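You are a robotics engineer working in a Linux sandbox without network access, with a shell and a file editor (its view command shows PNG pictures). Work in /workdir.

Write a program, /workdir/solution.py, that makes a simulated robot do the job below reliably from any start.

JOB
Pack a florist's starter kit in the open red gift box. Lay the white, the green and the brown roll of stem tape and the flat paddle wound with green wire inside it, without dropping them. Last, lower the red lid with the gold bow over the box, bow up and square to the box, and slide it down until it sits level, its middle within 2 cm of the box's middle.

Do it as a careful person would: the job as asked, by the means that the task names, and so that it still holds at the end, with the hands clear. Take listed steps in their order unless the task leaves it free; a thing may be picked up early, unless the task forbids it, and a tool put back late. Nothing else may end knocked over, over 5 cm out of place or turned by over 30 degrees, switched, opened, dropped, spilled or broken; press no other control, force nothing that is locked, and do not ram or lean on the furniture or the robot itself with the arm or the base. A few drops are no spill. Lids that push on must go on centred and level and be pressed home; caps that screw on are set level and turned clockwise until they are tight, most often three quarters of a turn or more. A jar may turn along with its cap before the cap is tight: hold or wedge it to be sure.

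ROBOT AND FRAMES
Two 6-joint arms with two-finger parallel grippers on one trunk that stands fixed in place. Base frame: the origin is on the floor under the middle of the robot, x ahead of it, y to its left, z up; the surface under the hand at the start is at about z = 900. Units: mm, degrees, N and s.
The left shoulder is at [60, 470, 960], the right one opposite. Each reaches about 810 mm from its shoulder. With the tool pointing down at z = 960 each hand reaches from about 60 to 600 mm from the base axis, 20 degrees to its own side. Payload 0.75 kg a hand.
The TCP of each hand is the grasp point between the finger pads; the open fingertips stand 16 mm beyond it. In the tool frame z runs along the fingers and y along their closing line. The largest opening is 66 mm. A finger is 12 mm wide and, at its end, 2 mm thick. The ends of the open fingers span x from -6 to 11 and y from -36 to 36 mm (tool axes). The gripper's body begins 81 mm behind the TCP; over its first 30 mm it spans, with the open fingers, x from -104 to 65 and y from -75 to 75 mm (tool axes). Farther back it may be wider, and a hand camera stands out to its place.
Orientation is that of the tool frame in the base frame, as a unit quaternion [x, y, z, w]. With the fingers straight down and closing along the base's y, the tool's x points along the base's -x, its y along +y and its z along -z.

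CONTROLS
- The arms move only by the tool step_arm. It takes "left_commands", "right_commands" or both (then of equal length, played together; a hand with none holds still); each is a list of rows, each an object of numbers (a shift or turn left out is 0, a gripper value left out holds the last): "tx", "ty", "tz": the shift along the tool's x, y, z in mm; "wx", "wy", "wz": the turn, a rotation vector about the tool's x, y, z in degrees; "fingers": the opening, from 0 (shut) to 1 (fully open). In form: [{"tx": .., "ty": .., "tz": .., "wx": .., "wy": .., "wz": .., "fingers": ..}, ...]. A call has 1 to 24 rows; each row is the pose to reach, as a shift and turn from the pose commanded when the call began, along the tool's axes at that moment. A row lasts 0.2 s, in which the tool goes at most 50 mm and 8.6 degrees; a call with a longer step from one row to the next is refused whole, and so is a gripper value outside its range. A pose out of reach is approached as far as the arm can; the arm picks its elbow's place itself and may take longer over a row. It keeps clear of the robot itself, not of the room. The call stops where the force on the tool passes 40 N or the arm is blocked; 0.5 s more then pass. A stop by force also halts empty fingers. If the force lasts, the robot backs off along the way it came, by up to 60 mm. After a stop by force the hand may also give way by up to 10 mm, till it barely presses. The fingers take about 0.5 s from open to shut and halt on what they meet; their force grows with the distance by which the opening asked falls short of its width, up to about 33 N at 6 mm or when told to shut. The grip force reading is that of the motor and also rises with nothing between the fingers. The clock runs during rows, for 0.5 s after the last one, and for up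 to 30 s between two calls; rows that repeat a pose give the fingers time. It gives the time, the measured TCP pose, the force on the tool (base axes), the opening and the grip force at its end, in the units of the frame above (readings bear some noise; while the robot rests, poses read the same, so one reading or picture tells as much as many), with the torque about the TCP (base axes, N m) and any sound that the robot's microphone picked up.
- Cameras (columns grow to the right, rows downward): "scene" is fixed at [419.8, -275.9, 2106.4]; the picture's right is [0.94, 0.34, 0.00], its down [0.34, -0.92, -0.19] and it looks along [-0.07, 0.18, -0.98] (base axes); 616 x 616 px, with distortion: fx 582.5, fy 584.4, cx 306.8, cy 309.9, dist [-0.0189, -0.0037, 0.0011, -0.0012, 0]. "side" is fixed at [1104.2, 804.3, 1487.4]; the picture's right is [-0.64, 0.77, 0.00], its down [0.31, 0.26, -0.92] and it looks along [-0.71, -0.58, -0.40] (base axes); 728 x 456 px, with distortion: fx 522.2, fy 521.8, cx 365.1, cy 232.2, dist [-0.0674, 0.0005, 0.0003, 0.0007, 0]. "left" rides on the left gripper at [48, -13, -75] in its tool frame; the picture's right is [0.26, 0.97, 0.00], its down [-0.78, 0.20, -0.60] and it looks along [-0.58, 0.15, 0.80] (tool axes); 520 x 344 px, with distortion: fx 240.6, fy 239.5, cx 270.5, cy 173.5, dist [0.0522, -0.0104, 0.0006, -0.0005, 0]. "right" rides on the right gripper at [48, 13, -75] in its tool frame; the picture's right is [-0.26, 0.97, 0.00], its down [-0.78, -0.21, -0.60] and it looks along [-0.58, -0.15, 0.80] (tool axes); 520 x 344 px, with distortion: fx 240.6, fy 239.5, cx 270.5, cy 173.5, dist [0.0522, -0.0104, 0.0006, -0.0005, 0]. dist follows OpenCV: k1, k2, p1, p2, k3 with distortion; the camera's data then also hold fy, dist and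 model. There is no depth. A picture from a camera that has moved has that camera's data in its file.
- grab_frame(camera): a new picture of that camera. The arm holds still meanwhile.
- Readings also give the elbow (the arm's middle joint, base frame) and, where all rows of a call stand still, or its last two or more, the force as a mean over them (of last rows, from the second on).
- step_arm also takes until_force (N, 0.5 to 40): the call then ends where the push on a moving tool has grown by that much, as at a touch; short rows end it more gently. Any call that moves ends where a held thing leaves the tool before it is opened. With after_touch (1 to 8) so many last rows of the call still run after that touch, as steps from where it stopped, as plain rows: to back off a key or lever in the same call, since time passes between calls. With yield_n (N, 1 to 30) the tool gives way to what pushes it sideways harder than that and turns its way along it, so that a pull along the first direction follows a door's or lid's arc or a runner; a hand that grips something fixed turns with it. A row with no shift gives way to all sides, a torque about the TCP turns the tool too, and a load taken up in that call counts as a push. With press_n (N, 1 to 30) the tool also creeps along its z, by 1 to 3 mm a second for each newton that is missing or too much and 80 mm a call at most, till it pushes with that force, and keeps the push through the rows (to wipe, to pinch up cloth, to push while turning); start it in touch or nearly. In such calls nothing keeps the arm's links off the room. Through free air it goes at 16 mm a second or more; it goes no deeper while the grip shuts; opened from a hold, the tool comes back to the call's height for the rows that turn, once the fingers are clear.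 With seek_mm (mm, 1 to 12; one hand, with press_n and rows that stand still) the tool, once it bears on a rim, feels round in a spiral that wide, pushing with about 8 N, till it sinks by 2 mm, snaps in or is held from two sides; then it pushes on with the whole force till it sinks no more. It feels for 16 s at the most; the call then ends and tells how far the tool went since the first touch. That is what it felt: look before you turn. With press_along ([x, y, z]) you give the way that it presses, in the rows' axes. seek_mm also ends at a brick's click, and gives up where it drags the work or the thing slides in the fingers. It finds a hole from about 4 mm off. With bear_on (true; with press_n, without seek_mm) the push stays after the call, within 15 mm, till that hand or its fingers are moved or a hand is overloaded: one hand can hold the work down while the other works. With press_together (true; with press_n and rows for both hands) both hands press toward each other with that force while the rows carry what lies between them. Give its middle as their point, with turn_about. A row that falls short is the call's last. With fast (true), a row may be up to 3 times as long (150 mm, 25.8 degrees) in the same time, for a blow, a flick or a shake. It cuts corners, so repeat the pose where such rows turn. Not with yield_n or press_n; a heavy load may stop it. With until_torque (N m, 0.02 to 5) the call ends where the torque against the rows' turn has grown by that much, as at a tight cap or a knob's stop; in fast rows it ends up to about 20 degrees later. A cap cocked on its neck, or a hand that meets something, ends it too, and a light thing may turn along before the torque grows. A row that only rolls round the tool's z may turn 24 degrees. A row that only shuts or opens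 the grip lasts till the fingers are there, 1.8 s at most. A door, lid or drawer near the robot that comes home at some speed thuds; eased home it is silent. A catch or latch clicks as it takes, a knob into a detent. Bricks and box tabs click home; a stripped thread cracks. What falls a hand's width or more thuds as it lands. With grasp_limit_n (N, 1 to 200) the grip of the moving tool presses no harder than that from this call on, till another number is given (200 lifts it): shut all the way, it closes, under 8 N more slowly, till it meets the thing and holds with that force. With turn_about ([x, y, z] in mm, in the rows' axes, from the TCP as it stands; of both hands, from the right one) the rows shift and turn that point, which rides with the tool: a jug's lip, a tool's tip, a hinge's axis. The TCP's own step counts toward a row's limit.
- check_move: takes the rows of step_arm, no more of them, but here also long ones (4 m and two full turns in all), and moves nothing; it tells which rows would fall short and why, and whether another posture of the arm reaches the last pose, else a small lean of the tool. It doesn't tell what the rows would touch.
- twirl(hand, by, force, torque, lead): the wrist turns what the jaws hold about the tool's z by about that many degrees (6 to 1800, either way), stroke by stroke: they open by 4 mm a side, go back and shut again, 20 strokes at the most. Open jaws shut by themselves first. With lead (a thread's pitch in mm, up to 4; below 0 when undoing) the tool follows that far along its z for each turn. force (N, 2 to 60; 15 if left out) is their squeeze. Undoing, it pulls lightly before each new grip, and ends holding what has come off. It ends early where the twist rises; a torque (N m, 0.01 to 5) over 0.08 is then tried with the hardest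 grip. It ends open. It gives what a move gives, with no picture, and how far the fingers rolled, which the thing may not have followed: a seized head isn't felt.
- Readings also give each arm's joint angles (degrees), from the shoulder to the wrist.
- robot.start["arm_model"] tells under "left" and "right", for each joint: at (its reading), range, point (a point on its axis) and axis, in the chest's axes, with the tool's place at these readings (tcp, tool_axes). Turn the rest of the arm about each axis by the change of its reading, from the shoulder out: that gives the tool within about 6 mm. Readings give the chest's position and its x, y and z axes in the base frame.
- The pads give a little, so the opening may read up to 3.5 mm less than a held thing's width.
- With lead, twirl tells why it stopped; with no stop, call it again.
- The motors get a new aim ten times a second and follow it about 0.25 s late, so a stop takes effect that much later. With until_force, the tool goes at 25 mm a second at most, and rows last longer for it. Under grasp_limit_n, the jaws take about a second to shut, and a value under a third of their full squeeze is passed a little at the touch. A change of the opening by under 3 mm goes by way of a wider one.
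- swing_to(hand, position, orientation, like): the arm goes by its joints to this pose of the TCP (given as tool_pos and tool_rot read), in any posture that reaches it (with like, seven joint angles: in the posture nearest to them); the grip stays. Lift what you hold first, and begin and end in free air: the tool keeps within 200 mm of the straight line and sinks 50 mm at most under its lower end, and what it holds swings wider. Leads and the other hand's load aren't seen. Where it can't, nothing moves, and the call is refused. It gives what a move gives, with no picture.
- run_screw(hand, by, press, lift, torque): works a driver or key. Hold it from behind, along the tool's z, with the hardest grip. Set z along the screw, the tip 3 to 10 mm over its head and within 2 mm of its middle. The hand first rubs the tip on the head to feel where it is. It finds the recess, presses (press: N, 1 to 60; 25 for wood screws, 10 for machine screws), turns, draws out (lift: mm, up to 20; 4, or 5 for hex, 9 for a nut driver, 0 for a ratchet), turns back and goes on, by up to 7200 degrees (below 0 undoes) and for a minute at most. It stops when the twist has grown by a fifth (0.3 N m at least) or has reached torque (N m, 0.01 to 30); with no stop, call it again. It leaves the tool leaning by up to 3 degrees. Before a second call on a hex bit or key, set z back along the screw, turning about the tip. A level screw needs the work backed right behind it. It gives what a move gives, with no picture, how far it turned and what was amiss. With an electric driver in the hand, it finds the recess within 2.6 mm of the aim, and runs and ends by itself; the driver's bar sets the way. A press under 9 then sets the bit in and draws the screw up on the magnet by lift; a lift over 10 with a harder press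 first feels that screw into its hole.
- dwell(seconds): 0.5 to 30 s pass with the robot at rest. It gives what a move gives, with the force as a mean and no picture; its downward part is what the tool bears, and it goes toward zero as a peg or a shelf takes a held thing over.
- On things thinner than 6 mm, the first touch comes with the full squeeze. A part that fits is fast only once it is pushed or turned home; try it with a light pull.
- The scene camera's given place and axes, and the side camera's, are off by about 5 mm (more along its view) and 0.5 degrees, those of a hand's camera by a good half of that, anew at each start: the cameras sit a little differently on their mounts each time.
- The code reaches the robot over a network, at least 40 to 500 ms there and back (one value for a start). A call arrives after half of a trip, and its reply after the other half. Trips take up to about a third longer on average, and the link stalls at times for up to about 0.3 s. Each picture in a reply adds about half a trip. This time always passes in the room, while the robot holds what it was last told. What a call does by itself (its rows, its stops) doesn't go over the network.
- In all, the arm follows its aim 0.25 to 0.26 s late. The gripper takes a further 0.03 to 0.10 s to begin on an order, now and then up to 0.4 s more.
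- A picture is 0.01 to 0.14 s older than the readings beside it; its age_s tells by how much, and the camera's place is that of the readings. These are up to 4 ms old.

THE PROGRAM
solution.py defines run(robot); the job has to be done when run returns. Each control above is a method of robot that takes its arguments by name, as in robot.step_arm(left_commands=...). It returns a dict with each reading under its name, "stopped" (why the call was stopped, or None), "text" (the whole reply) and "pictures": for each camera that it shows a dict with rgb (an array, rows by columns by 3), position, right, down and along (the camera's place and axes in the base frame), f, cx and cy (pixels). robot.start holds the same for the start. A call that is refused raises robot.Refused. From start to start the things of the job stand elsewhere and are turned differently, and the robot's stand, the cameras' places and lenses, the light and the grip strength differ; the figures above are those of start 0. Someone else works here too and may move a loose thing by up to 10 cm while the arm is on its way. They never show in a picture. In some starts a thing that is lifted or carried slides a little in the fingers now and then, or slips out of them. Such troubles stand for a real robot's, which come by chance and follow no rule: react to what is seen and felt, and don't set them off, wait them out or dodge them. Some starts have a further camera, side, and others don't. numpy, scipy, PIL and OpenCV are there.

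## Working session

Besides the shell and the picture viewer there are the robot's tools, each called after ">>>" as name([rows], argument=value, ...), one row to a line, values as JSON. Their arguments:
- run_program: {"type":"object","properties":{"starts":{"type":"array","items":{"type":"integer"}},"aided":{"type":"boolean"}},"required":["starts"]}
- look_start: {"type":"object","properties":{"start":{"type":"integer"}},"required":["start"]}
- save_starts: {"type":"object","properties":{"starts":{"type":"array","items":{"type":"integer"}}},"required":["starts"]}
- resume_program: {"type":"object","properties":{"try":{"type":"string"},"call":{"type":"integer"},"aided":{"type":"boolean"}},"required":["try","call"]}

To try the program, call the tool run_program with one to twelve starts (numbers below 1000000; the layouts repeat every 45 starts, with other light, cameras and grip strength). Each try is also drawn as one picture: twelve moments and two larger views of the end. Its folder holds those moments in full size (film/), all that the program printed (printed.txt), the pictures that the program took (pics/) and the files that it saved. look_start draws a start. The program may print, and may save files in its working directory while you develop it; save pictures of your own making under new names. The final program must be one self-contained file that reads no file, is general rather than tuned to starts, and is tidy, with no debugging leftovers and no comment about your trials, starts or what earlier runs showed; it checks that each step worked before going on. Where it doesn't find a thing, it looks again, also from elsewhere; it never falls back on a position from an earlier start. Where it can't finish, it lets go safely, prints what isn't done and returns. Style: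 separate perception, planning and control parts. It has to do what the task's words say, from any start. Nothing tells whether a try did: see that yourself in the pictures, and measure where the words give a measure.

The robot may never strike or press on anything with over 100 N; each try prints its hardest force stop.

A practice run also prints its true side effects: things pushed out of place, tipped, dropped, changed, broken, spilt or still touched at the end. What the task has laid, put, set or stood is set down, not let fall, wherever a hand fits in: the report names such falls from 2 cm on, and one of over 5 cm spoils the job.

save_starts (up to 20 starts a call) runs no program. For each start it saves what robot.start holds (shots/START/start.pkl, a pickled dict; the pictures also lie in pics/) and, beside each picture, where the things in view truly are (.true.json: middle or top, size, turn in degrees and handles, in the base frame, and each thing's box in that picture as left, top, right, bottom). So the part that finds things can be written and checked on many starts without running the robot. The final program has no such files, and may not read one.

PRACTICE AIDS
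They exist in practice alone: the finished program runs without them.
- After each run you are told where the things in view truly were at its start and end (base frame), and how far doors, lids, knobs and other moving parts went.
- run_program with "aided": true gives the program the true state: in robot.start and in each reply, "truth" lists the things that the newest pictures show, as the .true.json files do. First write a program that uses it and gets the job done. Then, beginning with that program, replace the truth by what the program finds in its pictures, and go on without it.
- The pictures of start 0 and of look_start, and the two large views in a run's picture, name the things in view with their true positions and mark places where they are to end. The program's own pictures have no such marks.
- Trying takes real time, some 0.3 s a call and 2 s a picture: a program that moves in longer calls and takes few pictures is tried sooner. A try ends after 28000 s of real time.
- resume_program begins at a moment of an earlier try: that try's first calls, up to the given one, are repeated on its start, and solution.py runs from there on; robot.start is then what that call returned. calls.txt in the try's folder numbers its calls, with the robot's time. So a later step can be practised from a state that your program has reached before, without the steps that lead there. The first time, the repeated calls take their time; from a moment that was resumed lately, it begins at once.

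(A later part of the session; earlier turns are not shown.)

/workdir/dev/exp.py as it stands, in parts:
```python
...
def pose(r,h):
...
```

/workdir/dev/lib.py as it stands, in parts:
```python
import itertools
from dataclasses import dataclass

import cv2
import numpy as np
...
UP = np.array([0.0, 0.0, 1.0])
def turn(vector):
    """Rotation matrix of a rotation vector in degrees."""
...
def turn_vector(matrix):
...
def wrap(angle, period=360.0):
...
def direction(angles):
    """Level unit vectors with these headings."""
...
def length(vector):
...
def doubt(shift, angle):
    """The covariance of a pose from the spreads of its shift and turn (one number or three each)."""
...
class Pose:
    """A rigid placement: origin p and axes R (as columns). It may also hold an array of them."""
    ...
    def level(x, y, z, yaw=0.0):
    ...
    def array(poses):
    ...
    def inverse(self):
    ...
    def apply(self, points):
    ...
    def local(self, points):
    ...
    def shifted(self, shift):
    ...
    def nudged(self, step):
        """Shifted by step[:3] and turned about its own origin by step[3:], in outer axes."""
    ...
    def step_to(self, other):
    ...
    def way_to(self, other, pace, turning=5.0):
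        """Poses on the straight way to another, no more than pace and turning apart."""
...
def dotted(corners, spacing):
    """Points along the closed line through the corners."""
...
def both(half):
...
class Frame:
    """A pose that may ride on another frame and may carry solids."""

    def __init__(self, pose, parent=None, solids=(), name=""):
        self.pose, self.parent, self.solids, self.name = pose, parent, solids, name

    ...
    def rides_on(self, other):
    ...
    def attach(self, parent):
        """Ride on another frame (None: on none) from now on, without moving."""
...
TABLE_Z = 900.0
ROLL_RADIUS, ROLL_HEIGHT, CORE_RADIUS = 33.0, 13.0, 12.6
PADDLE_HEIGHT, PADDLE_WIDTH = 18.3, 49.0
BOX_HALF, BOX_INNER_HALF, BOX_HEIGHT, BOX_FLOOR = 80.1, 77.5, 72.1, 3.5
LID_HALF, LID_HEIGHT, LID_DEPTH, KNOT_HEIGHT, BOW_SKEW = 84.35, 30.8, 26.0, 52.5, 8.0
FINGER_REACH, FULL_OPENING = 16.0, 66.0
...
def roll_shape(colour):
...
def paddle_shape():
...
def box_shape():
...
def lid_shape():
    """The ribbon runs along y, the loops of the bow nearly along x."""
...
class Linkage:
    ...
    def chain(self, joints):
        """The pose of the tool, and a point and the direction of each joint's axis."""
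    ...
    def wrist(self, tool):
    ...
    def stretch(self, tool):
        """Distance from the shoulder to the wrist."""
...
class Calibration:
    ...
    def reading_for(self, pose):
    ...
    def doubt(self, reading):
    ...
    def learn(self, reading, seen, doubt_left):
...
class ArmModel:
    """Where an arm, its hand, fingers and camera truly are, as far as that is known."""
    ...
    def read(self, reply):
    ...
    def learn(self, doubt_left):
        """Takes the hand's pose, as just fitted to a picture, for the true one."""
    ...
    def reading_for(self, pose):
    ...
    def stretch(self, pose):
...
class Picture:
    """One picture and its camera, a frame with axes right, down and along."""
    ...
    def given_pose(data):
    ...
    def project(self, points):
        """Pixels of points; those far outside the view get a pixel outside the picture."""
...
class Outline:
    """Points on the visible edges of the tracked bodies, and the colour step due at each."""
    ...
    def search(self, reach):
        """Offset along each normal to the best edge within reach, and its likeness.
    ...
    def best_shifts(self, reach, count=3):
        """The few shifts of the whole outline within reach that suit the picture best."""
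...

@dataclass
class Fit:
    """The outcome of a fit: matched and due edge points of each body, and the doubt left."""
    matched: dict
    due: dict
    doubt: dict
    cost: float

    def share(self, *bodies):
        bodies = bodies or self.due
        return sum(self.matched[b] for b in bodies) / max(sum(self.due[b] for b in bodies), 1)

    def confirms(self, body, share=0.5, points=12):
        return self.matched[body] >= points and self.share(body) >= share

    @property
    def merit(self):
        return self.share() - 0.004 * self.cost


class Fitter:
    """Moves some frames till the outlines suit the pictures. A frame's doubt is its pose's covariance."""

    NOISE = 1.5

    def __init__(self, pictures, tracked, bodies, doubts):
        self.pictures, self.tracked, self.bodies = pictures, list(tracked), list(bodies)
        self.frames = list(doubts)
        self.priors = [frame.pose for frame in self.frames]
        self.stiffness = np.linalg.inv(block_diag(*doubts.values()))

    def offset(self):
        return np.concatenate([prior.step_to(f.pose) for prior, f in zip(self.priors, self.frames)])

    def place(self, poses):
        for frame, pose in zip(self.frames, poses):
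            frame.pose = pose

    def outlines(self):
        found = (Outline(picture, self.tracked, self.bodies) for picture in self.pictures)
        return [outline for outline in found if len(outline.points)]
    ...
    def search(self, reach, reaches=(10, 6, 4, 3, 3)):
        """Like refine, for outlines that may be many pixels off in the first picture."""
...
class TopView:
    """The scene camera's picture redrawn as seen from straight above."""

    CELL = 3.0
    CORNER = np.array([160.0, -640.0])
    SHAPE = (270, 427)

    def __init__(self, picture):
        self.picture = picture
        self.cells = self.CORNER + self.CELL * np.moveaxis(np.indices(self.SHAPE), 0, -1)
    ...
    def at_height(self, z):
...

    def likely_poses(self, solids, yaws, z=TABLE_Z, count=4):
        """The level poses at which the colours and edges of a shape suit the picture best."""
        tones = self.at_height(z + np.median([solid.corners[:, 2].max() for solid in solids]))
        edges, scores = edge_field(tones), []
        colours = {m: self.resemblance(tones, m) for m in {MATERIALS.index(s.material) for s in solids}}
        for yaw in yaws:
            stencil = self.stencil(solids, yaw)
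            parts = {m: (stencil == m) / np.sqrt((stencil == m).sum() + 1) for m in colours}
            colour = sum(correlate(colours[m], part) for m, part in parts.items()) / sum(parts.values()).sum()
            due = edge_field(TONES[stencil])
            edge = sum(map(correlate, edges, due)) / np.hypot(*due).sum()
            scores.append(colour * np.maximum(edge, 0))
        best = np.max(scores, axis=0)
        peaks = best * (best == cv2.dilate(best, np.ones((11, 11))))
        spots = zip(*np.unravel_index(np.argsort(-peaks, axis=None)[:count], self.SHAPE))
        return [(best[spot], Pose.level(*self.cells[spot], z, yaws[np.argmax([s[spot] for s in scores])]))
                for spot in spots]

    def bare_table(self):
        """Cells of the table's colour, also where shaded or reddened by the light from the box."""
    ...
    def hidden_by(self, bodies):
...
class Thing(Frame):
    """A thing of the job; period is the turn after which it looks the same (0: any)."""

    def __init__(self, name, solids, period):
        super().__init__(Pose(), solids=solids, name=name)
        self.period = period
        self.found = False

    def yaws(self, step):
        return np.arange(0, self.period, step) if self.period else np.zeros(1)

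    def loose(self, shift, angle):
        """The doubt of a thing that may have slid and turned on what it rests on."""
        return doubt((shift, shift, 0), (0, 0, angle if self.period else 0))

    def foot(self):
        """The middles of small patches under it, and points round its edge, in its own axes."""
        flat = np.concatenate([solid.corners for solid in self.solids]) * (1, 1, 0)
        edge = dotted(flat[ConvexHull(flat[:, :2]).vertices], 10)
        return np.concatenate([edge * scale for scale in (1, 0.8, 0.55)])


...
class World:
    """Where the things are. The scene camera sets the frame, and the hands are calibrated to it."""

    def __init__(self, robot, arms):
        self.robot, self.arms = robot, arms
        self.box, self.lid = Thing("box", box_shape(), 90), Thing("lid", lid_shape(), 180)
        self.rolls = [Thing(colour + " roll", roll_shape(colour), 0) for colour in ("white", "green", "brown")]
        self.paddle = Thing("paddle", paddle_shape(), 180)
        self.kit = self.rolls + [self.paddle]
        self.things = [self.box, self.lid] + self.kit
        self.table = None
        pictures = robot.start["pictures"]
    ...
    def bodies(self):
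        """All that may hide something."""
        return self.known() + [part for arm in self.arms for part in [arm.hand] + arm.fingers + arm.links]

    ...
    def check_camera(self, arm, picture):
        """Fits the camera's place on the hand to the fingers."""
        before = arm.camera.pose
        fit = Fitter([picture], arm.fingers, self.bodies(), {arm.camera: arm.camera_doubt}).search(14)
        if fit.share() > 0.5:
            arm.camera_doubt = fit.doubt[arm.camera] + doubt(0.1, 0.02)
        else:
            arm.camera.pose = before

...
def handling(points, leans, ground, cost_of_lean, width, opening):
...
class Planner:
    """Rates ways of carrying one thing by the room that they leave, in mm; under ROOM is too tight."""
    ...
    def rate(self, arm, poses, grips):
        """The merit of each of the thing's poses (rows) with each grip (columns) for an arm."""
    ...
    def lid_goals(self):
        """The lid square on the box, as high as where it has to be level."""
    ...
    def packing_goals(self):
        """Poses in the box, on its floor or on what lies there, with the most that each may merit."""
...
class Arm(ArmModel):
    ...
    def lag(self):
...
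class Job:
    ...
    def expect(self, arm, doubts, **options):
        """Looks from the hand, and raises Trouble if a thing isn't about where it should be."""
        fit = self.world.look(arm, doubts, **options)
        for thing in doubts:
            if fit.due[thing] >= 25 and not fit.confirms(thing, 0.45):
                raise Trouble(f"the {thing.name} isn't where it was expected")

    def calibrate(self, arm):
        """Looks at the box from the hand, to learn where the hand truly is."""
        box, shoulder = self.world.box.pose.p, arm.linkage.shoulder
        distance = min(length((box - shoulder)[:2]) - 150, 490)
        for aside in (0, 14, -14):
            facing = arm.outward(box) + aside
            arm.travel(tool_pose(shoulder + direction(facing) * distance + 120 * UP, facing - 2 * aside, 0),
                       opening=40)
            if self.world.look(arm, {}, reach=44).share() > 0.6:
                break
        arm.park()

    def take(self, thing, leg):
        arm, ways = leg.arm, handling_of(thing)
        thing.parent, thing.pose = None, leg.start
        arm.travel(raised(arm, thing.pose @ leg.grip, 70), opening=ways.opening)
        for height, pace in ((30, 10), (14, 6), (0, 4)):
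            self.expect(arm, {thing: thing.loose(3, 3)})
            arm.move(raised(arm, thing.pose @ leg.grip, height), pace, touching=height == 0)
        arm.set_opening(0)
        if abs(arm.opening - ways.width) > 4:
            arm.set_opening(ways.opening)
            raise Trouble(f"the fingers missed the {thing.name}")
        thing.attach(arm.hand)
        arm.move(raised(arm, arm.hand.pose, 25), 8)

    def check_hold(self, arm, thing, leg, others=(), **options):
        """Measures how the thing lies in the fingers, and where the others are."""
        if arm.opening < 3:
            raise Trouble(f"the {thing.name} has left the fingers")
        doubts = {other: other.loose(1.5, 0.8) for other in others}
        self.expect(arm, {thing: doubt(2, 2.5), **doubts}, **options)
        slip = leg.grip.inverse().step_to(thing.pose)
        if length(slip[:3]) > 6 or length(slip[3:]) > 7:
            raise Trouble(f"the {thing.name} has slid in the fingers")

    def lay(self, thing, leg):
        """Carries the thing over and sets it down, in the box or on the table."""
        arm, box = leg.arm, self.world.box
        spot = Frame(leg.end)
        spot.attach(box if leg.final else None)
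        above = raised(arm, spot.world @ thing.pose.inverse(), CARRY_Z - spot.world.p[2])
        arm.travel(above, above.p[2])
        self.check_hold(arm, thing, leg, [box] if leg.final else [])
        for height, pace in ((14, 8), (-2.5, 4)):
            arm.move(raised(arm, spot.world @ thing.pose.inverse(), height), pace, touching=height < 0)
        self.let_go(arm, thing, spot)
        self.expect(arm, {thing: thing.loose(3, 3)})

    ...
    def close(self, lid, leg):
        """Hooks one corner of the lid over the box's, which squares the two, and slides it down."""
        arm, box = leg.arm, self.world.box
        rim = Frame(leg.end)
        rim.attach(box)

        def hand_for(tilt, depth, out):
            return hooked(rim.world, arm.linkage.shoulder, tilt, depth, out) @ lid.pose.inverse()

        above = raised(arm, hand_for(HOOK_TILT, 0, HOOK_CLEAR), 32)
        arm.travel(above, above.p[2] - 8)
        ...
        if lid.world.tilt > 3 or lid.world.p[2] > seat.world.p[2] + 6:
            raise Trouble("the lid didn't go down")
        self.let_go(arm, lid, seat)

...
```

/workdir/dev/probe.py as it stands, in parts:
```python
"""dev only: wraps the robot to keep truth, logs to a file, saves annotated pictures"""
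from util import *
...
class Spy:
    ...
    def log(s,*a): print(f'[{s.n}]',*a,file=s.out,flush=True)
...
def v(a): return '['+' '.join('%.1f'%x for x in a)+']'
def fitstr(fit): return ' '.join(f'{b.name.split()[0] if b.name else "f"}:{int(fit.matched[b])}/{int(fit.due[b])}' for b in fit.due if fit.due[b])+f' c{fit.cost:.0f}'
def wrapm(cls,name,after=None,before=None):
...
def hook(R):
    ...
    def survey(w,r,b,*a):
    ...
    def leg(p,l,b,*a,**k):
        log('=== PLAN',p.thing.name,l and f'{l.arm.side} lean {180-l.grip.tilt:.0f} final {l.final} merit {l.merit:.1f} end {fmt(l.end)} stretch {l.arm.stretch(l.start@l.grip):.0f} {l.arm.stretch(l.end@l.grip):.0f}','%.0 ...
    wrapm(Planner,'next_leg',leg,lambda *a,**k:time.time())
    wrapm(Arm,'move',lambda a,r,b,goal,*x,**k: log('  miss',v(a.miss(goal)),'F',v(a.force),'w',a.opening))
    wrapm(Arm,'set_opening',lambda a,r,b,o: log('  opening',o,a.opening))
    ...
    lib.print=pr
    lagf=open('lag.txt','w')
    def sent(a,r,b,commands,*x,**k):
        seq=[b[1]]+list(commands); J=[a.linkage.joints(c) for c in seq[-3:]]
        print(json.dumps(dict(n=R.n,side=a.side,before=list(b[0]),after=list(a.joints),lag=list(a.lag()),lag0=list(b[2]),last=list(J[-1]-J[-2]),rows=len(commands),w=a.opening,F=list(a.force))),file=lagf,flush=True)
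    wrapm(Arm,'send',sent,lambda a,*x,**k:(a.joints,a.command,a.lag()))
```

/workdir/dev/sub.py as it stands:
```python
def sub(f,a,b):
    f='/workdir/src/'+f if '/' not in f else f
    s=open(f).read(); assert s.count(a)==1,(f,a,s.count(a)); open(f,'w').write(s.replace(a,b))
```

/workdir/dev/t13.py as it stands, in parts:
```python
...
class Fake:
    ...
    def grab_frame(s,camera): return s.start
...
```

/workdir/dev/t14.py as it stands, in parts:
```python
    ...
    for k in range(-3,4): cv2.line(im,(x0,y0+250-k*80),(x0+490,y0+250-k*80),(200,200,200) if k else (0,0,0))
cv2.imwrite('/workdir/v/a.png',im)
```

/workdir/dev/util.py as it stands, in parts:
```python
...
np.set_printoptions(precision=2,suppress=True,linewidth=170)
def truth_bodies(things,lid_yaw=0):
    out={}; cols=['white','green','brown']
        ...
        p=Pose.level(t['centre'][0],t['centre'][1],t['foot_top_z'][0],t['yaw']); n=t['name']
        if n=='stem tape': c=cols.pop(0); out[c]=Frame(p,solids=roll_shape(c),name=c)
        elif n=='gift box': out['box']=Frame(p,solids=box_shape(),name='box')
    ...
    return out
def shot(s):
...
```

```bash
cd /workdir; python3 - <<'E'
import re,glob,numpy as np
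for d in sorted(glob.glob('runs/01[123]_*')):
    held=False; first=False
    for l in open(d+'/log.txt'):
        m=re.search(r'opening (\d+) ',l)
        if m: held=first=m[1]=='0'
        if held and ' look ' in l:
            m=re.search(r'(\w+) d\[(.*?)\]',l); v=np.array(m[2].split(),float)
            if np.linalg.norm(v[:3])>2.2 or np.linalg.norm(v[3:])>2.6: print(d[5:],l.split()[0],'first' if first else '',m[1],v,re.search(r'\] (\(.*?\) T\(.*?\))',l)[1])
            first=False
E
grep -c . runs/013_start8/calls.txt; sed -n 20,26p runs/013_start8/calls.txt | cut -c1-200
```

```text
011_start0 [126]  paddle [-2.1 -0.6 -0.9  1.1 -2.6  0.1] (515.2 24.5 959.8 y65.9 t2.9) T(520 29 z957-976 y-115 t1)
012_start2 [68] first brown [ 2.4 -0.6 -0.3  0.7 -0.4  0.7] (352.6 110.0 920.9 y-60.8 t0.3) T(357 102 z921-935 y40 t0)
012_start2 [110] first lid [ 0.6  1.  -0.1  2.3 -0.3  1.6] (537.1 -214.4 920.7 y-0.6 t0.4) T(541 -221 z921-974 y179 t0)
012_start4 [131] first lid [ 0.4  0.9 -0.6  2.5 -0.   2. ] (421.1 -207.2 924.7 y57.2 t0.1) T(421 -218 z925-977 y-123 t0)
012_start5 [111] first lid [-1.4 -0.3 -1.9  3.  -0.3  2.4] (589.7 -202.8 926.7 y80.0 t0.6) T(584 -188 z926-979 y-100 t0)
012_start6 [207] first lid [-0.2 -0.1 -0.2  2.3 -0.3  1.6] (359.1 -109.3 922.8 y86.3 t0.1) T(361 -111 z923-976 y87 t0)
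012_start7 [131] first lid [-0.2 -0.2  0.   2.4 -0.3  2. ] (358.2 -67.2 916.2 y-62.7 t0.3) T(375 -71 z916-969 y-62 t1)
013_start10 [141] first lid [ 0.1 -0.2 -0.   2.8 -0.1  1.7] (436.5 -134.3 914.6 y-62.9 t0.6) T(436 -138 z914-968 y-63 t1)
013_start11 [152] first lid [-0.3 -2.  -0.3  2.5 -0.2  1.7] (391.4 -142.1 917.4 y-78.6 t0.3) T(383 -141 z916-970 y-79 t0)
013_start12 [161] first lid [ 0.8  0.5 -0.6  2.9 -0.3  2. ] (510.2 -267.8 919.7 y69.7 t0.7) T(510 -258 z919-973 y-110 t1)
013_start13 [91] first green [-1.5  1.2  1.2 -1.3 -0.7 -0.1] (324.4 36.6 915.5 y60.7 t1.2) T(330 51 z916-930 y67 t1)
013_start14 [111] first lid [ 0.3  0.2  0.   2.9 -0.3  1.9] (468.7 -234.5 921.6 y5.7 t0.1) T(471 -234 z922-974 y6 t0)
013_start15 [25] first white [-2.   1.2 -0.   0.9  0.6 -0.7] (528.3 169.6 924.3 y-119.3 t0.8) T(532 180 z924-938 y116 t0)
013_start15 [113] first paddle [ 1.3 -3.1 -2.6  0.4  0.8  0.1] (344.1 -252.1 925.1 y5.4 t1.5) T(350 -243 z921-941 y5 t1)
013_start15 [155] first lid [-0.3  1.  -0.4  2.4 -0.4  2.1] (535.7 -383.5 922.8 y-12.4 t0.0) T(540 -375 z923-976 y-12 t0)
013_start16 [32] first white [ 1.1  2.  -0.  -1.   0.1 -1.9] (531.3 155.1 916.9 y-28.0 t0.5) T(533 158 z917-931 y14 t1)
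013_start16 [118] first lid [-0.3 -0.6  0.4  2.7 -0.2  1.7] (514.1 -261.7 919.3 y-26.2 t1.5) T(516 -259 z917-974 y154 t1)
013_start17 [131] first lid [ 0.3 -0.9 -0.4  3.2 -0.1  1.9] (394.7 -175.8 922.4 y70.9 t0.1) T(403 -182 z923-975 y72 t0)
013_start8 [68] first green [-2.2  0.9  0.2 -1.  -1.3 -0.4] (345.5 158.7 922.8 y-44.4 t1.7) T(344 163 z923-936 y2 t0)
013_start8 [136]  paddle [-0.6 -1.3  2.1 -1.5 -2.1 -0.3] (463.3 -113.3 997.1 y17.2 t1.6) T(458 -107 z998-1018 y16 t1)
173
20 58.5 s step_arm
21 58.6 s grab_frame
22 60.5 s step_arm
23 66.3 s step_arm
24 67.7 s step_arm
25 67.8 s grab_frame
26 72.1 s step_arm
```

```bash
cd /workdir/dev; cat > t16.py <<'E'
from util import *
tiles=[]
for s in range(30):
    st,T=shot(s); pic=Picture(st['pictures']['scene'])
    X,Y=np.meshgrid(np.arange(1000,200,-3.6),np.arange(650,-650,-4.1),indexing='ij')
    px=pic.project(np.dstack([X,Y,0*X+900])); im=cv2.remap(pic.rgb[...,::-1].astype(np.uint8),px.astype(np.float32),None,cv2.INTER_LINEAR)
    for y in(470,-470): cv2.ellipse(im,(int((650-y)/4.1),int((1000-60)/3.6)),(int(680/4.1),int(680/3.6)),0,0,360,(255,255,0),1)
    cv2.putText(im,str(s),(3,14),0,.5,(0,255,255),1); tiles.append(im)
cv2.imwrite('/workdir/v/a.png',np.vstack([np.hstack(tiles[i:i+5]) for i in range(0,30,5)]))
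E
python3 t16.py
```

```text
(no output)
```

View /workdir/v/a.png

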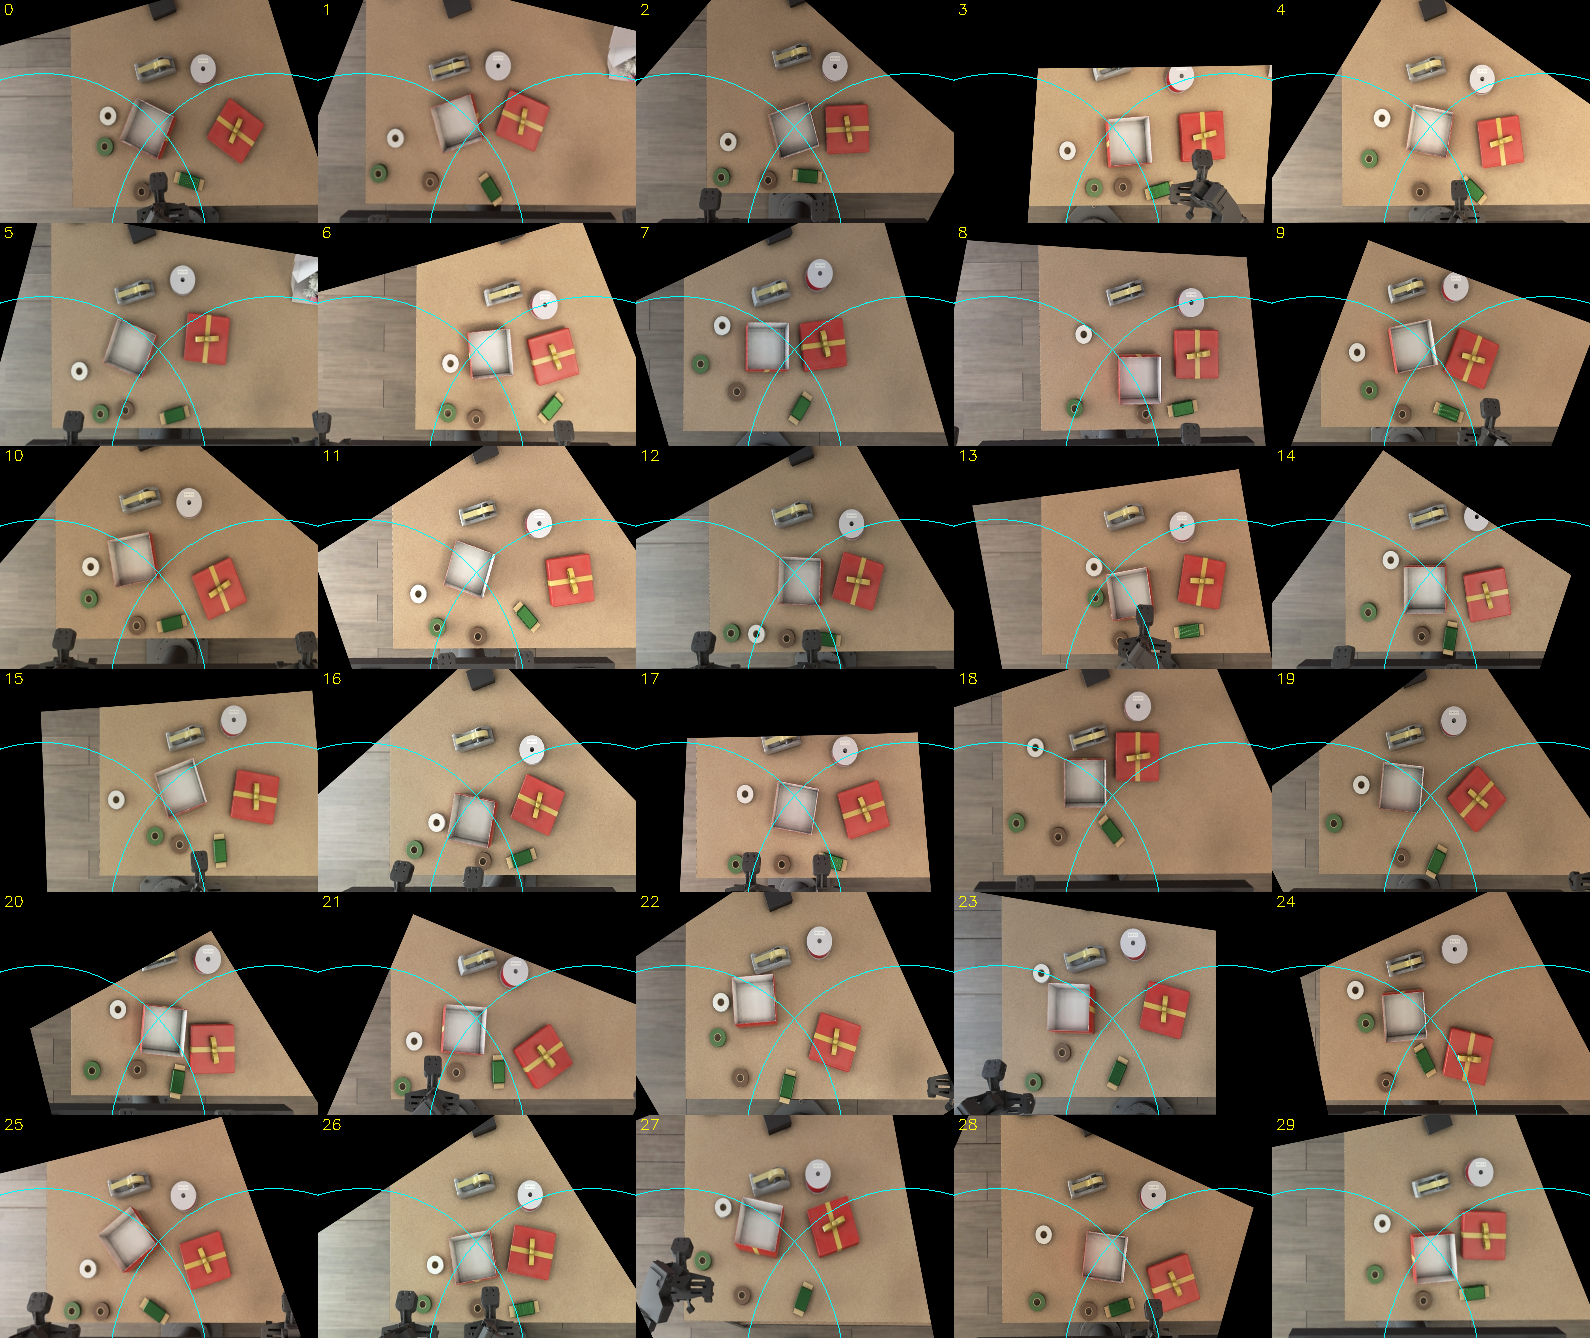

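```bash
cd /workdir/dev; cat > t17.py <<'E'
from util import *
import sys
class Fake:
    def __init__(s,st): s.start=st
class T0:
    def gap(s,p): return np.full(p.shape[:-1],15.)
P={k:[] for k in('box','lid','white','paddle')}
for s in range(30):
    st,T=shot(s); tb=truth_bodies(T)
    for k in P: p=tb[k].pose.p; P[k].append((round(min(length(p[:2]-(60,y)) for y in(470,-470))),s,int(p[0]),int(p[1])))
for k in P: print(k,sorted(P[k])[::-1][:7])
st,T=shot(0); arms=[ArmModel(st,x) for x in('left','right')]; w=World(Fake(st),arms); w.table=T0(); w.box.found=True
for d in (660,680,695,710,725):
  row=[]
  for yaw in (0,22,45,67):
    w.box.pose=Pose.level(*(np.array([60,470,0])+direction(-42)*d)[:2],900,yaw-42); out=[]
    for t in w.kit+[w.lid]: t.parent=None; t.found=False
    for t in w.kit+[w.lid]:
        p=Planner(w,t); g=p.lid_goals() if t is w.lid else p.packing_goals()
        m=np.minimum(p.rate(arms[0],g[0],p.handling.grips),g[1][:,None])-p.handling.costs
        i,j=np.unravel_index(m.argmax(),m.shape); out.append('%4.1f'%m[i,j])
        if m[i,j]==-np.inf: break
        t.pose=g[0][i]; t.found=True; t.attach(w.box)
    row.append(' '.join(out))
  print(d,' | '.join(row))
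E
time python3 t17.py
```

```text
box [(665, 2, 538, -7), (661, 10, 590, 75), (655, 11, 553, 39), (651, 4, 525, -15), (650, 0, 536, 28), (648, 17, 510, -4), (643, 1, 561, 67)]
lid [(729, 18, 681, -89), (623, 7, 568, -110), (621, 27, 595, -154), (595, 5, 583, -187), (580, 1, 567, -188), (572, 29, 569, -209), (570, 23, 569, -214)]
white [(672, 18, 715, 318), (668, 23, 702, 286), (646, 8, 605, 123), (644, 13, 574, 82), (628, 27, 662, 292), (618, 14, 595, 161), (617, 24, 655, 306)]
paddle [(580, 18, 418, 14), (564, 24, 406, 25), (532, 23, 346, -21), (530, 7, 344, -22), (523, 25, 303, 7), (517, 27, 339, -35), (516, 2, 373, -60)]
660  1.0  4.1  4.3  1.8  6.5 |  0.9  3.7  4.0  2.4  5.8 | -0.5  0.4  2.1  3.3 -0.4 |  0.8  3.6  3.9  2.5  5.8
680 -0.0  1.2  1.7  1.5  6.2 | -0.2  0.8  1.2  1.9  3.5 | -inf | -0.3  0.7  1.1  2.0  3.3
695 -inf | -inf | -inf | -inf
710 -inf | -inf | -inf | -inf
725 -inf | -inf | -inf | -inf
real	0m27.230s
user	0m29.024s
sys	0m0.722s
```

```bash
cd /workdir; cp -r src dev/src_v1; cd dev; python3 - <<'E'
from sub import sub
s=open('/workdir/src/4_perception.py').read()
s=s[:s.index('@dataclass\nclass Fit')]+'''@dataclass
class Fit:
    """Poses for some frames and the doubt left in them, with each body's matched and due edge points."""
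    poses: dict
    doubt: dict
    matched: dict
    due: dict
    cost: float

    def share(self, *bodies):
        bodies = bodies or self.due
        return sum(self.matched[b] for b in bodies) / max(sum(self.due[b] for b in bodies), 1)

    @property
    def merit(self):
        return self.share() - 0.004 * self.cost

    def adopt(self):
        for frame, pose in self.poses.items():
            frame.pose = pose


class Fitter:
    """Finds poses for some frames in which the tracked bodies' outlines suit the pictures."""

    NOISE = 1.5

    def __init__(self, pictures, tracked, bodies, doubts):
        self.pictures, self.tracked, self.bodies = pictures, list(tracked), list(bodies)
        self.frames = list(doubts)
        self.priors = [frame.pose for frame in self.frames]
        self.stiffness = np.linalg.inv(block_diag(*doubts.values()))

    def offset(self):
        return np.concatenate([prior.step_to(f.pose) for prior, f in zip(self.priors, self.frames)])

    def outlines(self):
        found = (Outline(picture, self.tracked, self.bodies) for picture in self.pictures)
        return [outline for outline in found if len(outline.points)]

    def solve(self, slopes, offsets, weights, scale):
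        """Moves the frames by one robust least-squares step."""
        step, offset = np.zeros(slopes.shape[1]), self.offset()
        for width in (3 * scale, 2 * scale, scale, scale):
            robust = weights / (1 + ((offsets - slopes @ step) / width) ** 2) ** 2 / self.NOISE ** 2
            normal = slopes.T @ (slopes * robust[:, None]) + self.stiffness
            step = np.linalg.solve(normal, slopes.T @ (robust * offsets) - self.stiffness @ offset)
        for frame, part in zip(self.frames, step.reshape(-1, 6)):
            frame.pose = frame.pose.nudged(part)
        return step, normal

    def refine(self, reaches):
        """A step for each reach in pixels. The frames are then put back till the fit is adopted."""
        matched, due = np.zeros((2, len(self.tracked)))
        normal = self.stiffness
        for reach in reaches:
            outlines = self.outlines()
            if not outlines:
                break
            slopes = np.vstack([o.slopes(self.tracked, self.frames) for o in outlines])
            offsets, weights = np.hstack([o.search(reach) for o in outlines])
            step, normal = self.solve(slopes, offsets, weights, 0.5 + reach / 3)
            owner = np.concatenate([o.owner for o in outlines])
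            good = (np.abs(offsets - slopes @ step) < 1.5) & (weights > 0.3)
            matched, due = (np.bincount(owner, w, len(self.tracked)) for w in (good, None))
        left = np.linalg.inv(normal)
        fit = Fit({frame: frame.pose for frame in self.frames},
                  {frame: left[6 * i:6 * i + 6, 6 * i:6 * i + 6] for i, frame in enumerate(self.frames)},
                  dict(zip(self.tracked, matched)), dict(zip(self.tracked, due)),
                  self.offset() @ self.stiffness @ self.offset())
        for frame, prior in zip(self.frames, self.priors):
            frame.pose = prior
        return fit

    def search(self, reach, reaches, leading=()):
        """Like refine, where the leading bodies (or all) may be many pixels off in the first picture."""
        leading = list(leading) or self.tracked
        outline = Outline(self.pictures[0], leading, self.bodies)
        fits = [self.refine(reaches)]
        if len(outline.points):
            slopes = outline.slopes(leading, self.frames)
            for shift in outline.best_shifts(reach):
                self.solve(slopes, outline.normals @ shift, np.full(len(slopes), 20 / len(slopes)), reach)
                fits.append(self.refine(reaches))
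        return max(fits, key=lambda fit: fit.merit)
'''
open('/workdir/src/4_perception.py','w').write(s)

sub('5_locate.py','''    """The scene camera's picture redrawn as seen from straight above."""''','''    """A picture redrawn as seen from straight above."""''')
sub('5_locate.py','''        """The level poses at which the colours and edges of a shape suit the picture best."""
        tones = self.at_height(z + np''','''        """The poses on the table at which a shape's colours and edges suit the picture best, with scores."""
        tones = self.at_height(TABLE_Z + np''')
sub('5_locate.py','def likely_poses(self, solids, yaws, z=TABLE_Z, count=4):','def likely_poses(self, solids, yaws, count=4):')
sub('5_locate.py','''        return [(best[spot], Pose.level(*self.cells[spot], z, yaws[np.argmax([s[spot] for s in scores])]))
                for spot in spots]''','''        turns = np.argmax(scores, axis=0)
        return [(best[spot], Pose.level(*self.cells[spot], TABLE_Z, yaws[turns[spot]])) for spot in spots]''')
E
cat > /workdir/src/6_world.py <<'E'


class Table:
    """Where the table ends, and where things stand on it that aren't part of the job."""

    CLUTTER_HEIGHT = 85.0

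    def __init__(self, view, bodies):
        bare = view.bare_table()
        _, labels, stats, _ = cv2.connectedComponentsWithStats(np.uint8(bare))
        largest = np.uint8(labels == 1 + stats[1:, cv2.CC_STAT_AREA].argmax())
        top = cv2.fillConvexPoly(np.zeros_like(largest), cv2.convexHull(cv2.findNonZero(largest)), 1)
        clutter = np.uint8((top > 0) & ~bare & ~view.hidden_by(bodies))
        clutter = cv2.morphologyEx(clutter, cv2.MORPH_OPEN, np.ones((6, 6)))
        self.to_clutter, self.to_edge = (TopView.CELL * cv2.distanceTransform(mask, cv2.DIST_L2, 5)
                                         for mask in (1 - clutter, top))

    @staticmethod
    def cells(points):
        cells = np.rint((points[..., :2] - TopView.CORNER) / TopView.CELL)
        return tuple(np.moveaxis(np.clip(cells, 0, np.array(TopView.SHAPE) - 1).astype(int), -1, 0))

    def gap(self, points):
        return np.maximum(self.to_clutter[self.cells(points)], points[..., 2] - TABLE_Z - self.CLUTTER_HEIGHT)

    def inside(self, points):
        return self.to_edge[self.cells(points)]


class Thing(Frame):
    """A thing of the job; period is the turn after which it looks the same (0: any)."""

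    def __init__(self, name, solids, period):
        super().__init__(Pose(), solids=solids)
        self.name, self.period, self.found = name, period, False
        flat = self.corners() * (1, 1, 0)
        edge = dotted(flat[ConvexHull(flat[:, :2]).vertices], 10)
        self.foot = np.concatenate([edge * scale for scale in (1, 0.8, 0.55)])

    def yaws(self, step):
        return np.arange(0, self.period, step) if self.period else np.zeros(1)

    def loose(self, shift, angle):
        """The doubt of a thing that may have slid and turned on what it rests on."""
        return doubt((shift, shift, 0), (0, 0, angle if self.period else 0))


class World:
    """Where the things are. The scene camera sets the frame, and the hands are calibrated to it.

    A held thing rides on the hand, and one that is where the job wants it rides on the box."""

    NEAR, FAR = (6, 4, 3, 3), (10, 6, 4, 3, 3)
    CLEAR_SHARE, LEAST_SHARE = 0.7, 0.45
    ASKEW = doubt(4, 8)

    def __init__(self, robot, arms):
        self.robot, self.arms = robot, arms
        self.box, self.lid = Thing("box", box_shape(), 90), Thing("lid", lid_shape(), 180)
        self.paddle = Thing("paddle", paddle_shape(), 180)
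        self.kit = [Thing(c + " roll", roll_shape(c), 0) for c in ("white", "green", "brown")] + [self.paddle]
        self.things = [self.box, self.lid] + self.kit
        self.table = None
        pictures = robot.start["pictures"]
        self.scene_camera = Frame(Picture.given_pose(pictures["scene"]))
        for arm in arms:
            arm.camera = Frame(arm.reading.inverse() @ Picture.given_pose(pictures[arm.side]), arm.hand)

    def picture(self, arm=None):
        name, camera = (arm.side, arm.camera) if arm else ("scene", self.scene_camera)
        return Picture(self.robot.grab_frame(camera=name)["pictures"][name], camera)

    def known(self):
        return [thing for thing in self.things if thing.found]

    def apart_from(self, thing):
        return [other for other in self.known() if not other.rides_on(thing)]

    def bodies(self):
        """All that may hide something."""
        return self.known() + [part for arm in self.arms for part in [arm.hand] + arm.fingers + arm.links]

    def in_place(self, thing):
        """Whether a thing lies in the box under its rim, or the lid sits on it level, square and down."""
        if thing is self.box or not self.box.found:
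            return False
        if thing is self.lid:
            seat = self.box.world.inverse() @ thing.world
            return (length(seat.p[:2]) < 20 and abs(wrap(seat.yaw, 90)) < 10 and seat.tilt < 3.5
                    and seat.p[2] < BOX_HEIGHT - LID_DEPTH + 7)
        corners = self.box.world.local(thing.corners())
        return np.abs(corners[:, :2]).max() < BOX_INNER_HALF + 8 and corners[:, 2].max() < BOX_HEIGHT

    def register(self, thing):
        thing.attach(self.box if self.in_place(thing) else None)

    def rested(self, thing, pose, eye):
        """The pose slid up the line of sight till the thing is clear of the table and the others."""
        sight = (eye - pose.p) / (eye - pose.p)[2]
        lowest = max(TABLE_Z - pose.apply(thing.foot)[:, 2].min(), 0)
        shifts = (lowest + np.arange(0, 100, 0.5))[:, None] * sight
        points = pose.apply(0.8 * thing.foot) + shifts[:, None] + 0.1 * UP
        blocked = np.zeros(len(shifts), bool)
        for other in self.apart_from(thing):
            blocked |= (other.gap(points) < 0).any(axis=1)
        return pose.shifted(shifts[blocked.argmin()])

    def guesses(self, thing, view, askew):
        """Poses in which the thing may lie, each with its doubt and a score; askew: also leaning ones."""
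        eye, level = view.picture.camera.world.p, thing.loose(5, 8)
        for score, pose in view.likely_poses(thing.solids, thing.yaws(10)):
            taken = any(length((other.world.p - pose.p)[:2]) < 20 for other in self.apart_from(thing)
                        if other is not self.box and not other.parent)
            if taken or score < (0.1 if askew else 0.33):
                continue
            yield self.rested(thing, pose, eye), level, score
            if askew and thing is not self.box:
                for axis, tilt in itertools.product(direction(np.arange(0, 360, 45)), (22, 45)):
                    leaning = pose.nudged(np.r_[0, 0, 0, axis * tilt])
                    yield self.rested(thing, leaning, eye), level + self.ASKEW, score - 0.08

    def find(self, thing, view, askew):
        """Looks for a thing all over a picture."""
        parent, pose, yaw = thing.parent, thing.pose, thing.world.yaw
        thing.parent, thing.found, best, most = None, True, None, 0.85
        for thing.pose, spread, score in self.guesses(thing, view, askew):
            fit = Fitter([view.picture], [thing], self.bodies(), {thing: spread}).refine(self.NEAR)
            if fit.due[thing] >= 20 and score + fit.share() > most:
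                best, most = fit, score + fit.share()
        if best is None:
            thing.parent, thing.pose, thing.found = parent, pose, False
            return
        best.adopt()
        if thing is self.box:
            thing.pose = Pose.level(*thing.pose.p[:2], TABLE_Z, yaw + wrap(thing.pose.yaw - yaw, thing.period))
        self.register(thing)

    def find_missing(self, view):
        for askew, thing in itertools.product((False, True), self.things):
            if not thing.found:
                self.find(thing, view, askew)

    def still_there(self, thing, picture):
        """Whether a thing shows about where it is known to be, or is hidden there."""
        group = [other for other in self.known() if other.rides_on(thing)]
        fit = Fitter([picture], group, self.bodies(), {thing: thing.loose(4, 4)}).refine(self.NEAR)
        if fit.share() > 0.65 and not thing.parent:
            fit.adopt()
        return fit.share() > 0.65 or sum(fit.due.values()) < 40

    def survey(self):
        """Checks on all things in a picture of the scene camera, and looks for the missing ones."""
        picture = self.picture()
        view, packed = TopView(picture), [thing for thing in self.known() if thing.parent is self.box]
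        for thing in self.known():
            thing.found = self.still_there(thing, picture)
        self.find_missing(view)
        for thing in packed:
            thing.found |= thing is not self.lid
        if self.table is None and self.known():
            doubts = {thing: thing.loose(30, 10) for thing in self.known()}
            doubts[self.scene_camera] = doubt((5, 5, 9), 0.5)
            Fitter([picture], self.known(), self.bodies(), doubts).refine(self.NEAR).adopt()
        self.table = Table(view, self.bodies())

    def check_camera(self, arm, picture):
        """Fits the camera's place on the hand to the fingers."""
        fit = Fitter([picture], arm.fingers, self.bodies(), {arm.camera: arm.camera_doubt}).search(14, self.FAR)
        if fit.share() > self.LEAST_SHARE:
            fit.adopt()
            arm.camera_doubt = fit.doubt[arm.camera] + doubt(0.1, 0.02)

    def look(self, arm, doubts, with_scene=False):
        """Fits the hand, and the things in doubt, to a picture from the hand; more widely if need be."""
        pictures = [self.picture(arm)] + ([self.picture()] if with_scene else [])
        if not any(thing.parent is arm.hand for thing in self.things):
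            self.check_camera(arm, pictures[0])
        hand = {arm.hand: arm.calibration.doubt(arm.reading)}
        wide = {thing: 9 * spread + self.ASKEW * (thing is not self.box) for thing, spread in doubts.items()}
        fitter = Fitter(pictures, self.known(), self.bodies(), {**hand, **doubts})
        fit = fitter.refine(self.FAR)
        if min(fit.share(), fit.share(*doubts)) < self.CLEAR_SHARE:
            fit = fitter.search(16, self.FAR)
        if fit.share(*doubts) < self.CLEAR_SHARE:
            fitter = Fitter(pictures, self.known(), self.bodies(), {**hand, **wide})
            other = fitter.search(44, (16,) + self.FAR, list(doubts)[:1])
            if other.share(*doubts) > max(fit.share(*doubts) + 0.12, 0.6):
                fit = other
        if fit.share(*doubts) > self.LEAST_SHARE:
            fit.adopt()
            arm.learn(fit.doubt[arm.hand])
        return fit
E
cat > /workdir/src/8_control.py <<'E'


# ======================================================================================
# Control: moves of one arm. All poses are those of the true hand.
# ======================================================================================

class Trouble(Exception):
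    """A step didn't go as it should."""


class Arm(ArmModel):
    """Friction holds each joint back, the shoulder the more the farther it reaches, so commands lead."""

    LEADS = np.array([[-0.13, -0.37, -0.92, -0.11, -0.38, -0.15],     # while the angle falls
                      [0.14, 0.52, 0.10, 0.14, 0.15, 0.12]])          # while it rises
    SHOULDER_LEADS_PER_MM = (-0.0044, -0.0015)
    STILL = 0.1
    ROWS, ROW_SHIFT, ROW_TURN = 24, 48.0, 8.3
    ROW_KEYS = ("tx", "ty", "tz", "wx", "wy", "wz")

    def __init__(self, robot, side):
        super().__init__(robot.start, side)
        self.robot = robot
        self.command = self.reading
        self.parked = False

    def call(self, control, command, **arguments):
        """Runs one of the robot's controls, and raises Trouble where the arm doesn't get to the command."""
        self.parked = False
        try:
            reply = control(**arguments)
        except self.robot.Refused as refusal:
            raise Trouble(f"a move of the {self.side} arm was refused: {refusal}") from refusal
        self.read(reply)
        self.command = command
        if reply["stopped"] or "out of reach" in reply["text"]:
            self.command = self.reading
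            raise Trouble(f"the {self.side} arm stopped short: {reply['stopped'] or 'out of reach'}")

    def send(self, commands, opening=None):
        """Plays the commanded poses as rows."""
        steps = [self.command.inverse() @ command for command in commands]
        grip = {} if opening is None else {"fingers": min(opening / FULL_OPENING, 1.0)}
        rows = [dict(zip(self.ROW_KEYS, np.r_[step.p, turn_vector(step.R)].tolist()), **grip) for step in steps]
        self.call(self.robot.step_arm, commands[-1], **{self.side + "_commands": rows})

    def lead(self, reading, rising):
        lever = length((reading.p - 100 * reading.R[:, 2] - self.linkage.shoulder)[:2])
        lead = np.choose(rising.astype(int), self.LEADS)
        lead[1] += lever * self.SHOULDER_LEADS_PER_MM[int(rising[1])]
        return lead

    def follow(self, poses, opening=None):
        """Takes the hand through the poses, a row each."""
        commands, joints = [self.command], self.joints
        lead = wrap(self.linkage.joints(self.command) - joints)
        for pose in poses:
            reading = self.reading_for(pose)
            if self.linkage.stretch(reading) > STRETCH_LIMIT + 10:
                raise Trouble(f"the way is out of the {self.side} arm's reach")
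            aim = self.linkage.joints(reading)
            moving = np.abs(aim - joints) > self.STILL
            lead = np.where(moving, self.lead(reading, aim > joints), lead)
            joints = np.where(moving, aim, joints)
            commands += commands[-1].way_to(self.linkage.chain(aim + lead)[0], self.ROW_SHIFT, self.ROW_TURN)
        for first in range(1, len(commands), self.ROWS):
            self.send(commands[first:first + self.ROWS], opening)

    def move(self, goal, pace):
        """Straight to the goal, by about pace a row. Gives the shift that is still missing."""
        self.follow(self.hand.pose.way_to(goal, pace))
        return goal.p - self.hand.pose.p

    def rise(self, height):
        self.move(raised(self, self.hand.pose, height), 8)

    def set_opening(self, opening):
        self.send([self.command] * 2, opening)

    def travel(self, goal, height=EMPTY_TRAVEL_Z, opening=None):
        """Up to the height, across by the joints, and down to the goal."""
        ends = [raised(self, pose, max(height - pose.p[2], 0)) for pose in (self.hand.pose, goal)]
        first, last = (self.linkage.joints(pose) for pose in ends)
        sweep = np.abs(last - first)
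        count = int(max(sweep[:2].max() / 3, sweep.max() / 6)) + 1
        across = [self.linkage.chain(first + (last - first) * (k + 1) / count)[0] for k in range(count)]
        across = [pose.shifted(UP * max(height - pose.p[2], 0)) for pose in across]
        self.follow(self.hand.pose.way_to(ends[0], 20) + ends[:1] + across + ends[1].way_to(goal, 20), opening)

    def park(self):
        """Out of the way. The last swing names the pose outright, so the command is known afterwards."""
        if self.parked:
            return
        home = tool_pose(self.linkage.shoulder + (220, 0, 200), 0, 0)
        self.travel(home)
        self.call(self.robot.swing_to, home, hand=self.side, position=home.p.tolist(),
                  orientation=Rotation.from_matrix(home.R).as_quat().tolist(), like=self.joint_readings)
        self.parked = True
E
cat > /workdir/src/7_planning.py <<'E'


# ======================================================================================
# Planning: which arm takes a thing, how, and where it sets it down
# ======================================================================================

STRETCH_LIMIT = 587.0
EMPTY_TRAVEL_Z = 1080.0
CARRY_Z = TABLE_Z + BOX_HEIGHT + 32


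def tool_pose(point, facing, lean):
    """The fingers close across the facing, and lean from straight down toward it."""
    return Pose(point, turn(facing * UP) @ turn((0, 180 - lean, 0)))


def fingertips_at(point, facing, lean, beyond=0.0):
    return tool_pose(point, facing, lean) @ Pose((-3, 0, beyond - FINGER_REACH))


def raised(arm, pose, height):
    """The pose higher up, and leaning outward as much more as the arm needs to reach it."""
    pose = pose.shifted(height * UP)
    axis = direction(arm.outward(pose.p) - 90)
    for _ in range(6):
        excess = arm.stretch(pose) - STRETCH_LIMIT
        if excess < 0.2:
            break
        pose = pose.nudged(np.r_[0, 0, 0, axis * min(excess / 3, 12)])
    return pose


def lookouts(arm, point):
    """Poses from which the hand's camera sees a point on the table, the best one first."""
    shoulder = arm.linkage.shoulder
    distance = np.clip(length((point - shoulder)[:2]) - 150, 270, 490)
    for aside in (0, 14, -14):
        facing = arm.outward(point) + aside
        yield tool_pose(shoulder + direction(facing) * distance + 120 * UP, facing - 2 * aside, 0)


def hooked(level, shoulder, tilt, depth, out):
    """The lid near its level pose on the rim: its corner toward the shoulder tilted down and put
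    depth below the rim and out from the box's corner."""
    corners = direction(level.yaw + np.arange(45, 360, 90))
    toward = corners[np.argmax(corners @ (shoulder - level.p))]
    pivot = Pose(level.p + toward * LID_HALF * np.sqrt(2))
    moved = pivot.nudged(np.r_[toward * out - UP * depth, np.cross(UP, toward) * tilt])
    return moved @ pivot.inverse() @ level


def hand_points(opening):
    """Points on the edges of the fingers and of the underside of the gripper."""
    lines = []
    for side, (tip, middle, root) in itertools.product((-1, 1), ((-2, -19, -27), (8.5, 20, 24))):
        edge = [(tip, 0.5, FINGER_REACH), (middle, 24, -40), (root, 29, -52), (root, 29, -80),
                (root, 3, -80), (root, 3, -50)]
        lines.append((np.array(edge) + (0, opening / 2, 0)) * (1, side, 1))
    for (x0, x1), y, z in (((-22, 34), 77, -80), ((-104, -22), 25, -80), ((34, 65), 32, -72)):
        lines.append(np.array([(x0, -y, z), (x1, -y, z), (x1, y, z), (x0, y, z)], float))
    return np.concatenate([dotted(line, 9) for line in lines])


class Handling:
    """The ways to pinch a thing (hand poses in its axes), its width in them and the opening round it."""

    def __init__(self, points, leans, cost_of_lean, width, opening, facing=0.0, ground=0.0):
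        ways = list(itertools.product(points, leans))
        self.grips = Pose.array([fingertips_at(point, facing, lean, self.depth(point[2] - ground, lean))
                                 for point, lean in ways])
        self.costs = np.array([cost_of_lean * lean + 0.03 * abs(point[0]) for point, lean in ways])
        self.width, self.opening = width, opening

    @staticmethod
    def depth(height, lean):
        """How far the fingertips may pass a point at that height and just stay clear of the ground."""
        return (height - 2.5 - 5.3 * np.sin(np.radians(lean))) / np.cos(np.radians(lean))


ROLL_HANDLING = Handling([(0, y, 8) for y in both(21.5)], (0, 6, 12, 17, 22, 27, 32), 0.08, 21.7, 39)
PADDLE_HANDLING = Handling([(x, 0, 9) for x in (0, -20)], (0, 10, 18, 25, 32, 39), 0.05, 49.3, 64)
LID_HANDLING = Handling([(0, 0, 42)], (0, 10, 18, 25, 31, 37, 43, 49, 55), 0.05, 15.3, 42, 3, LID_HEIGHT)


def handling_of(thing):
    return {"lid": LID_HANDLING, "paddle": PADDLE_HANDLING}.get(thing.name, ROLL_HANDLING)


@dataclass
class Leg:
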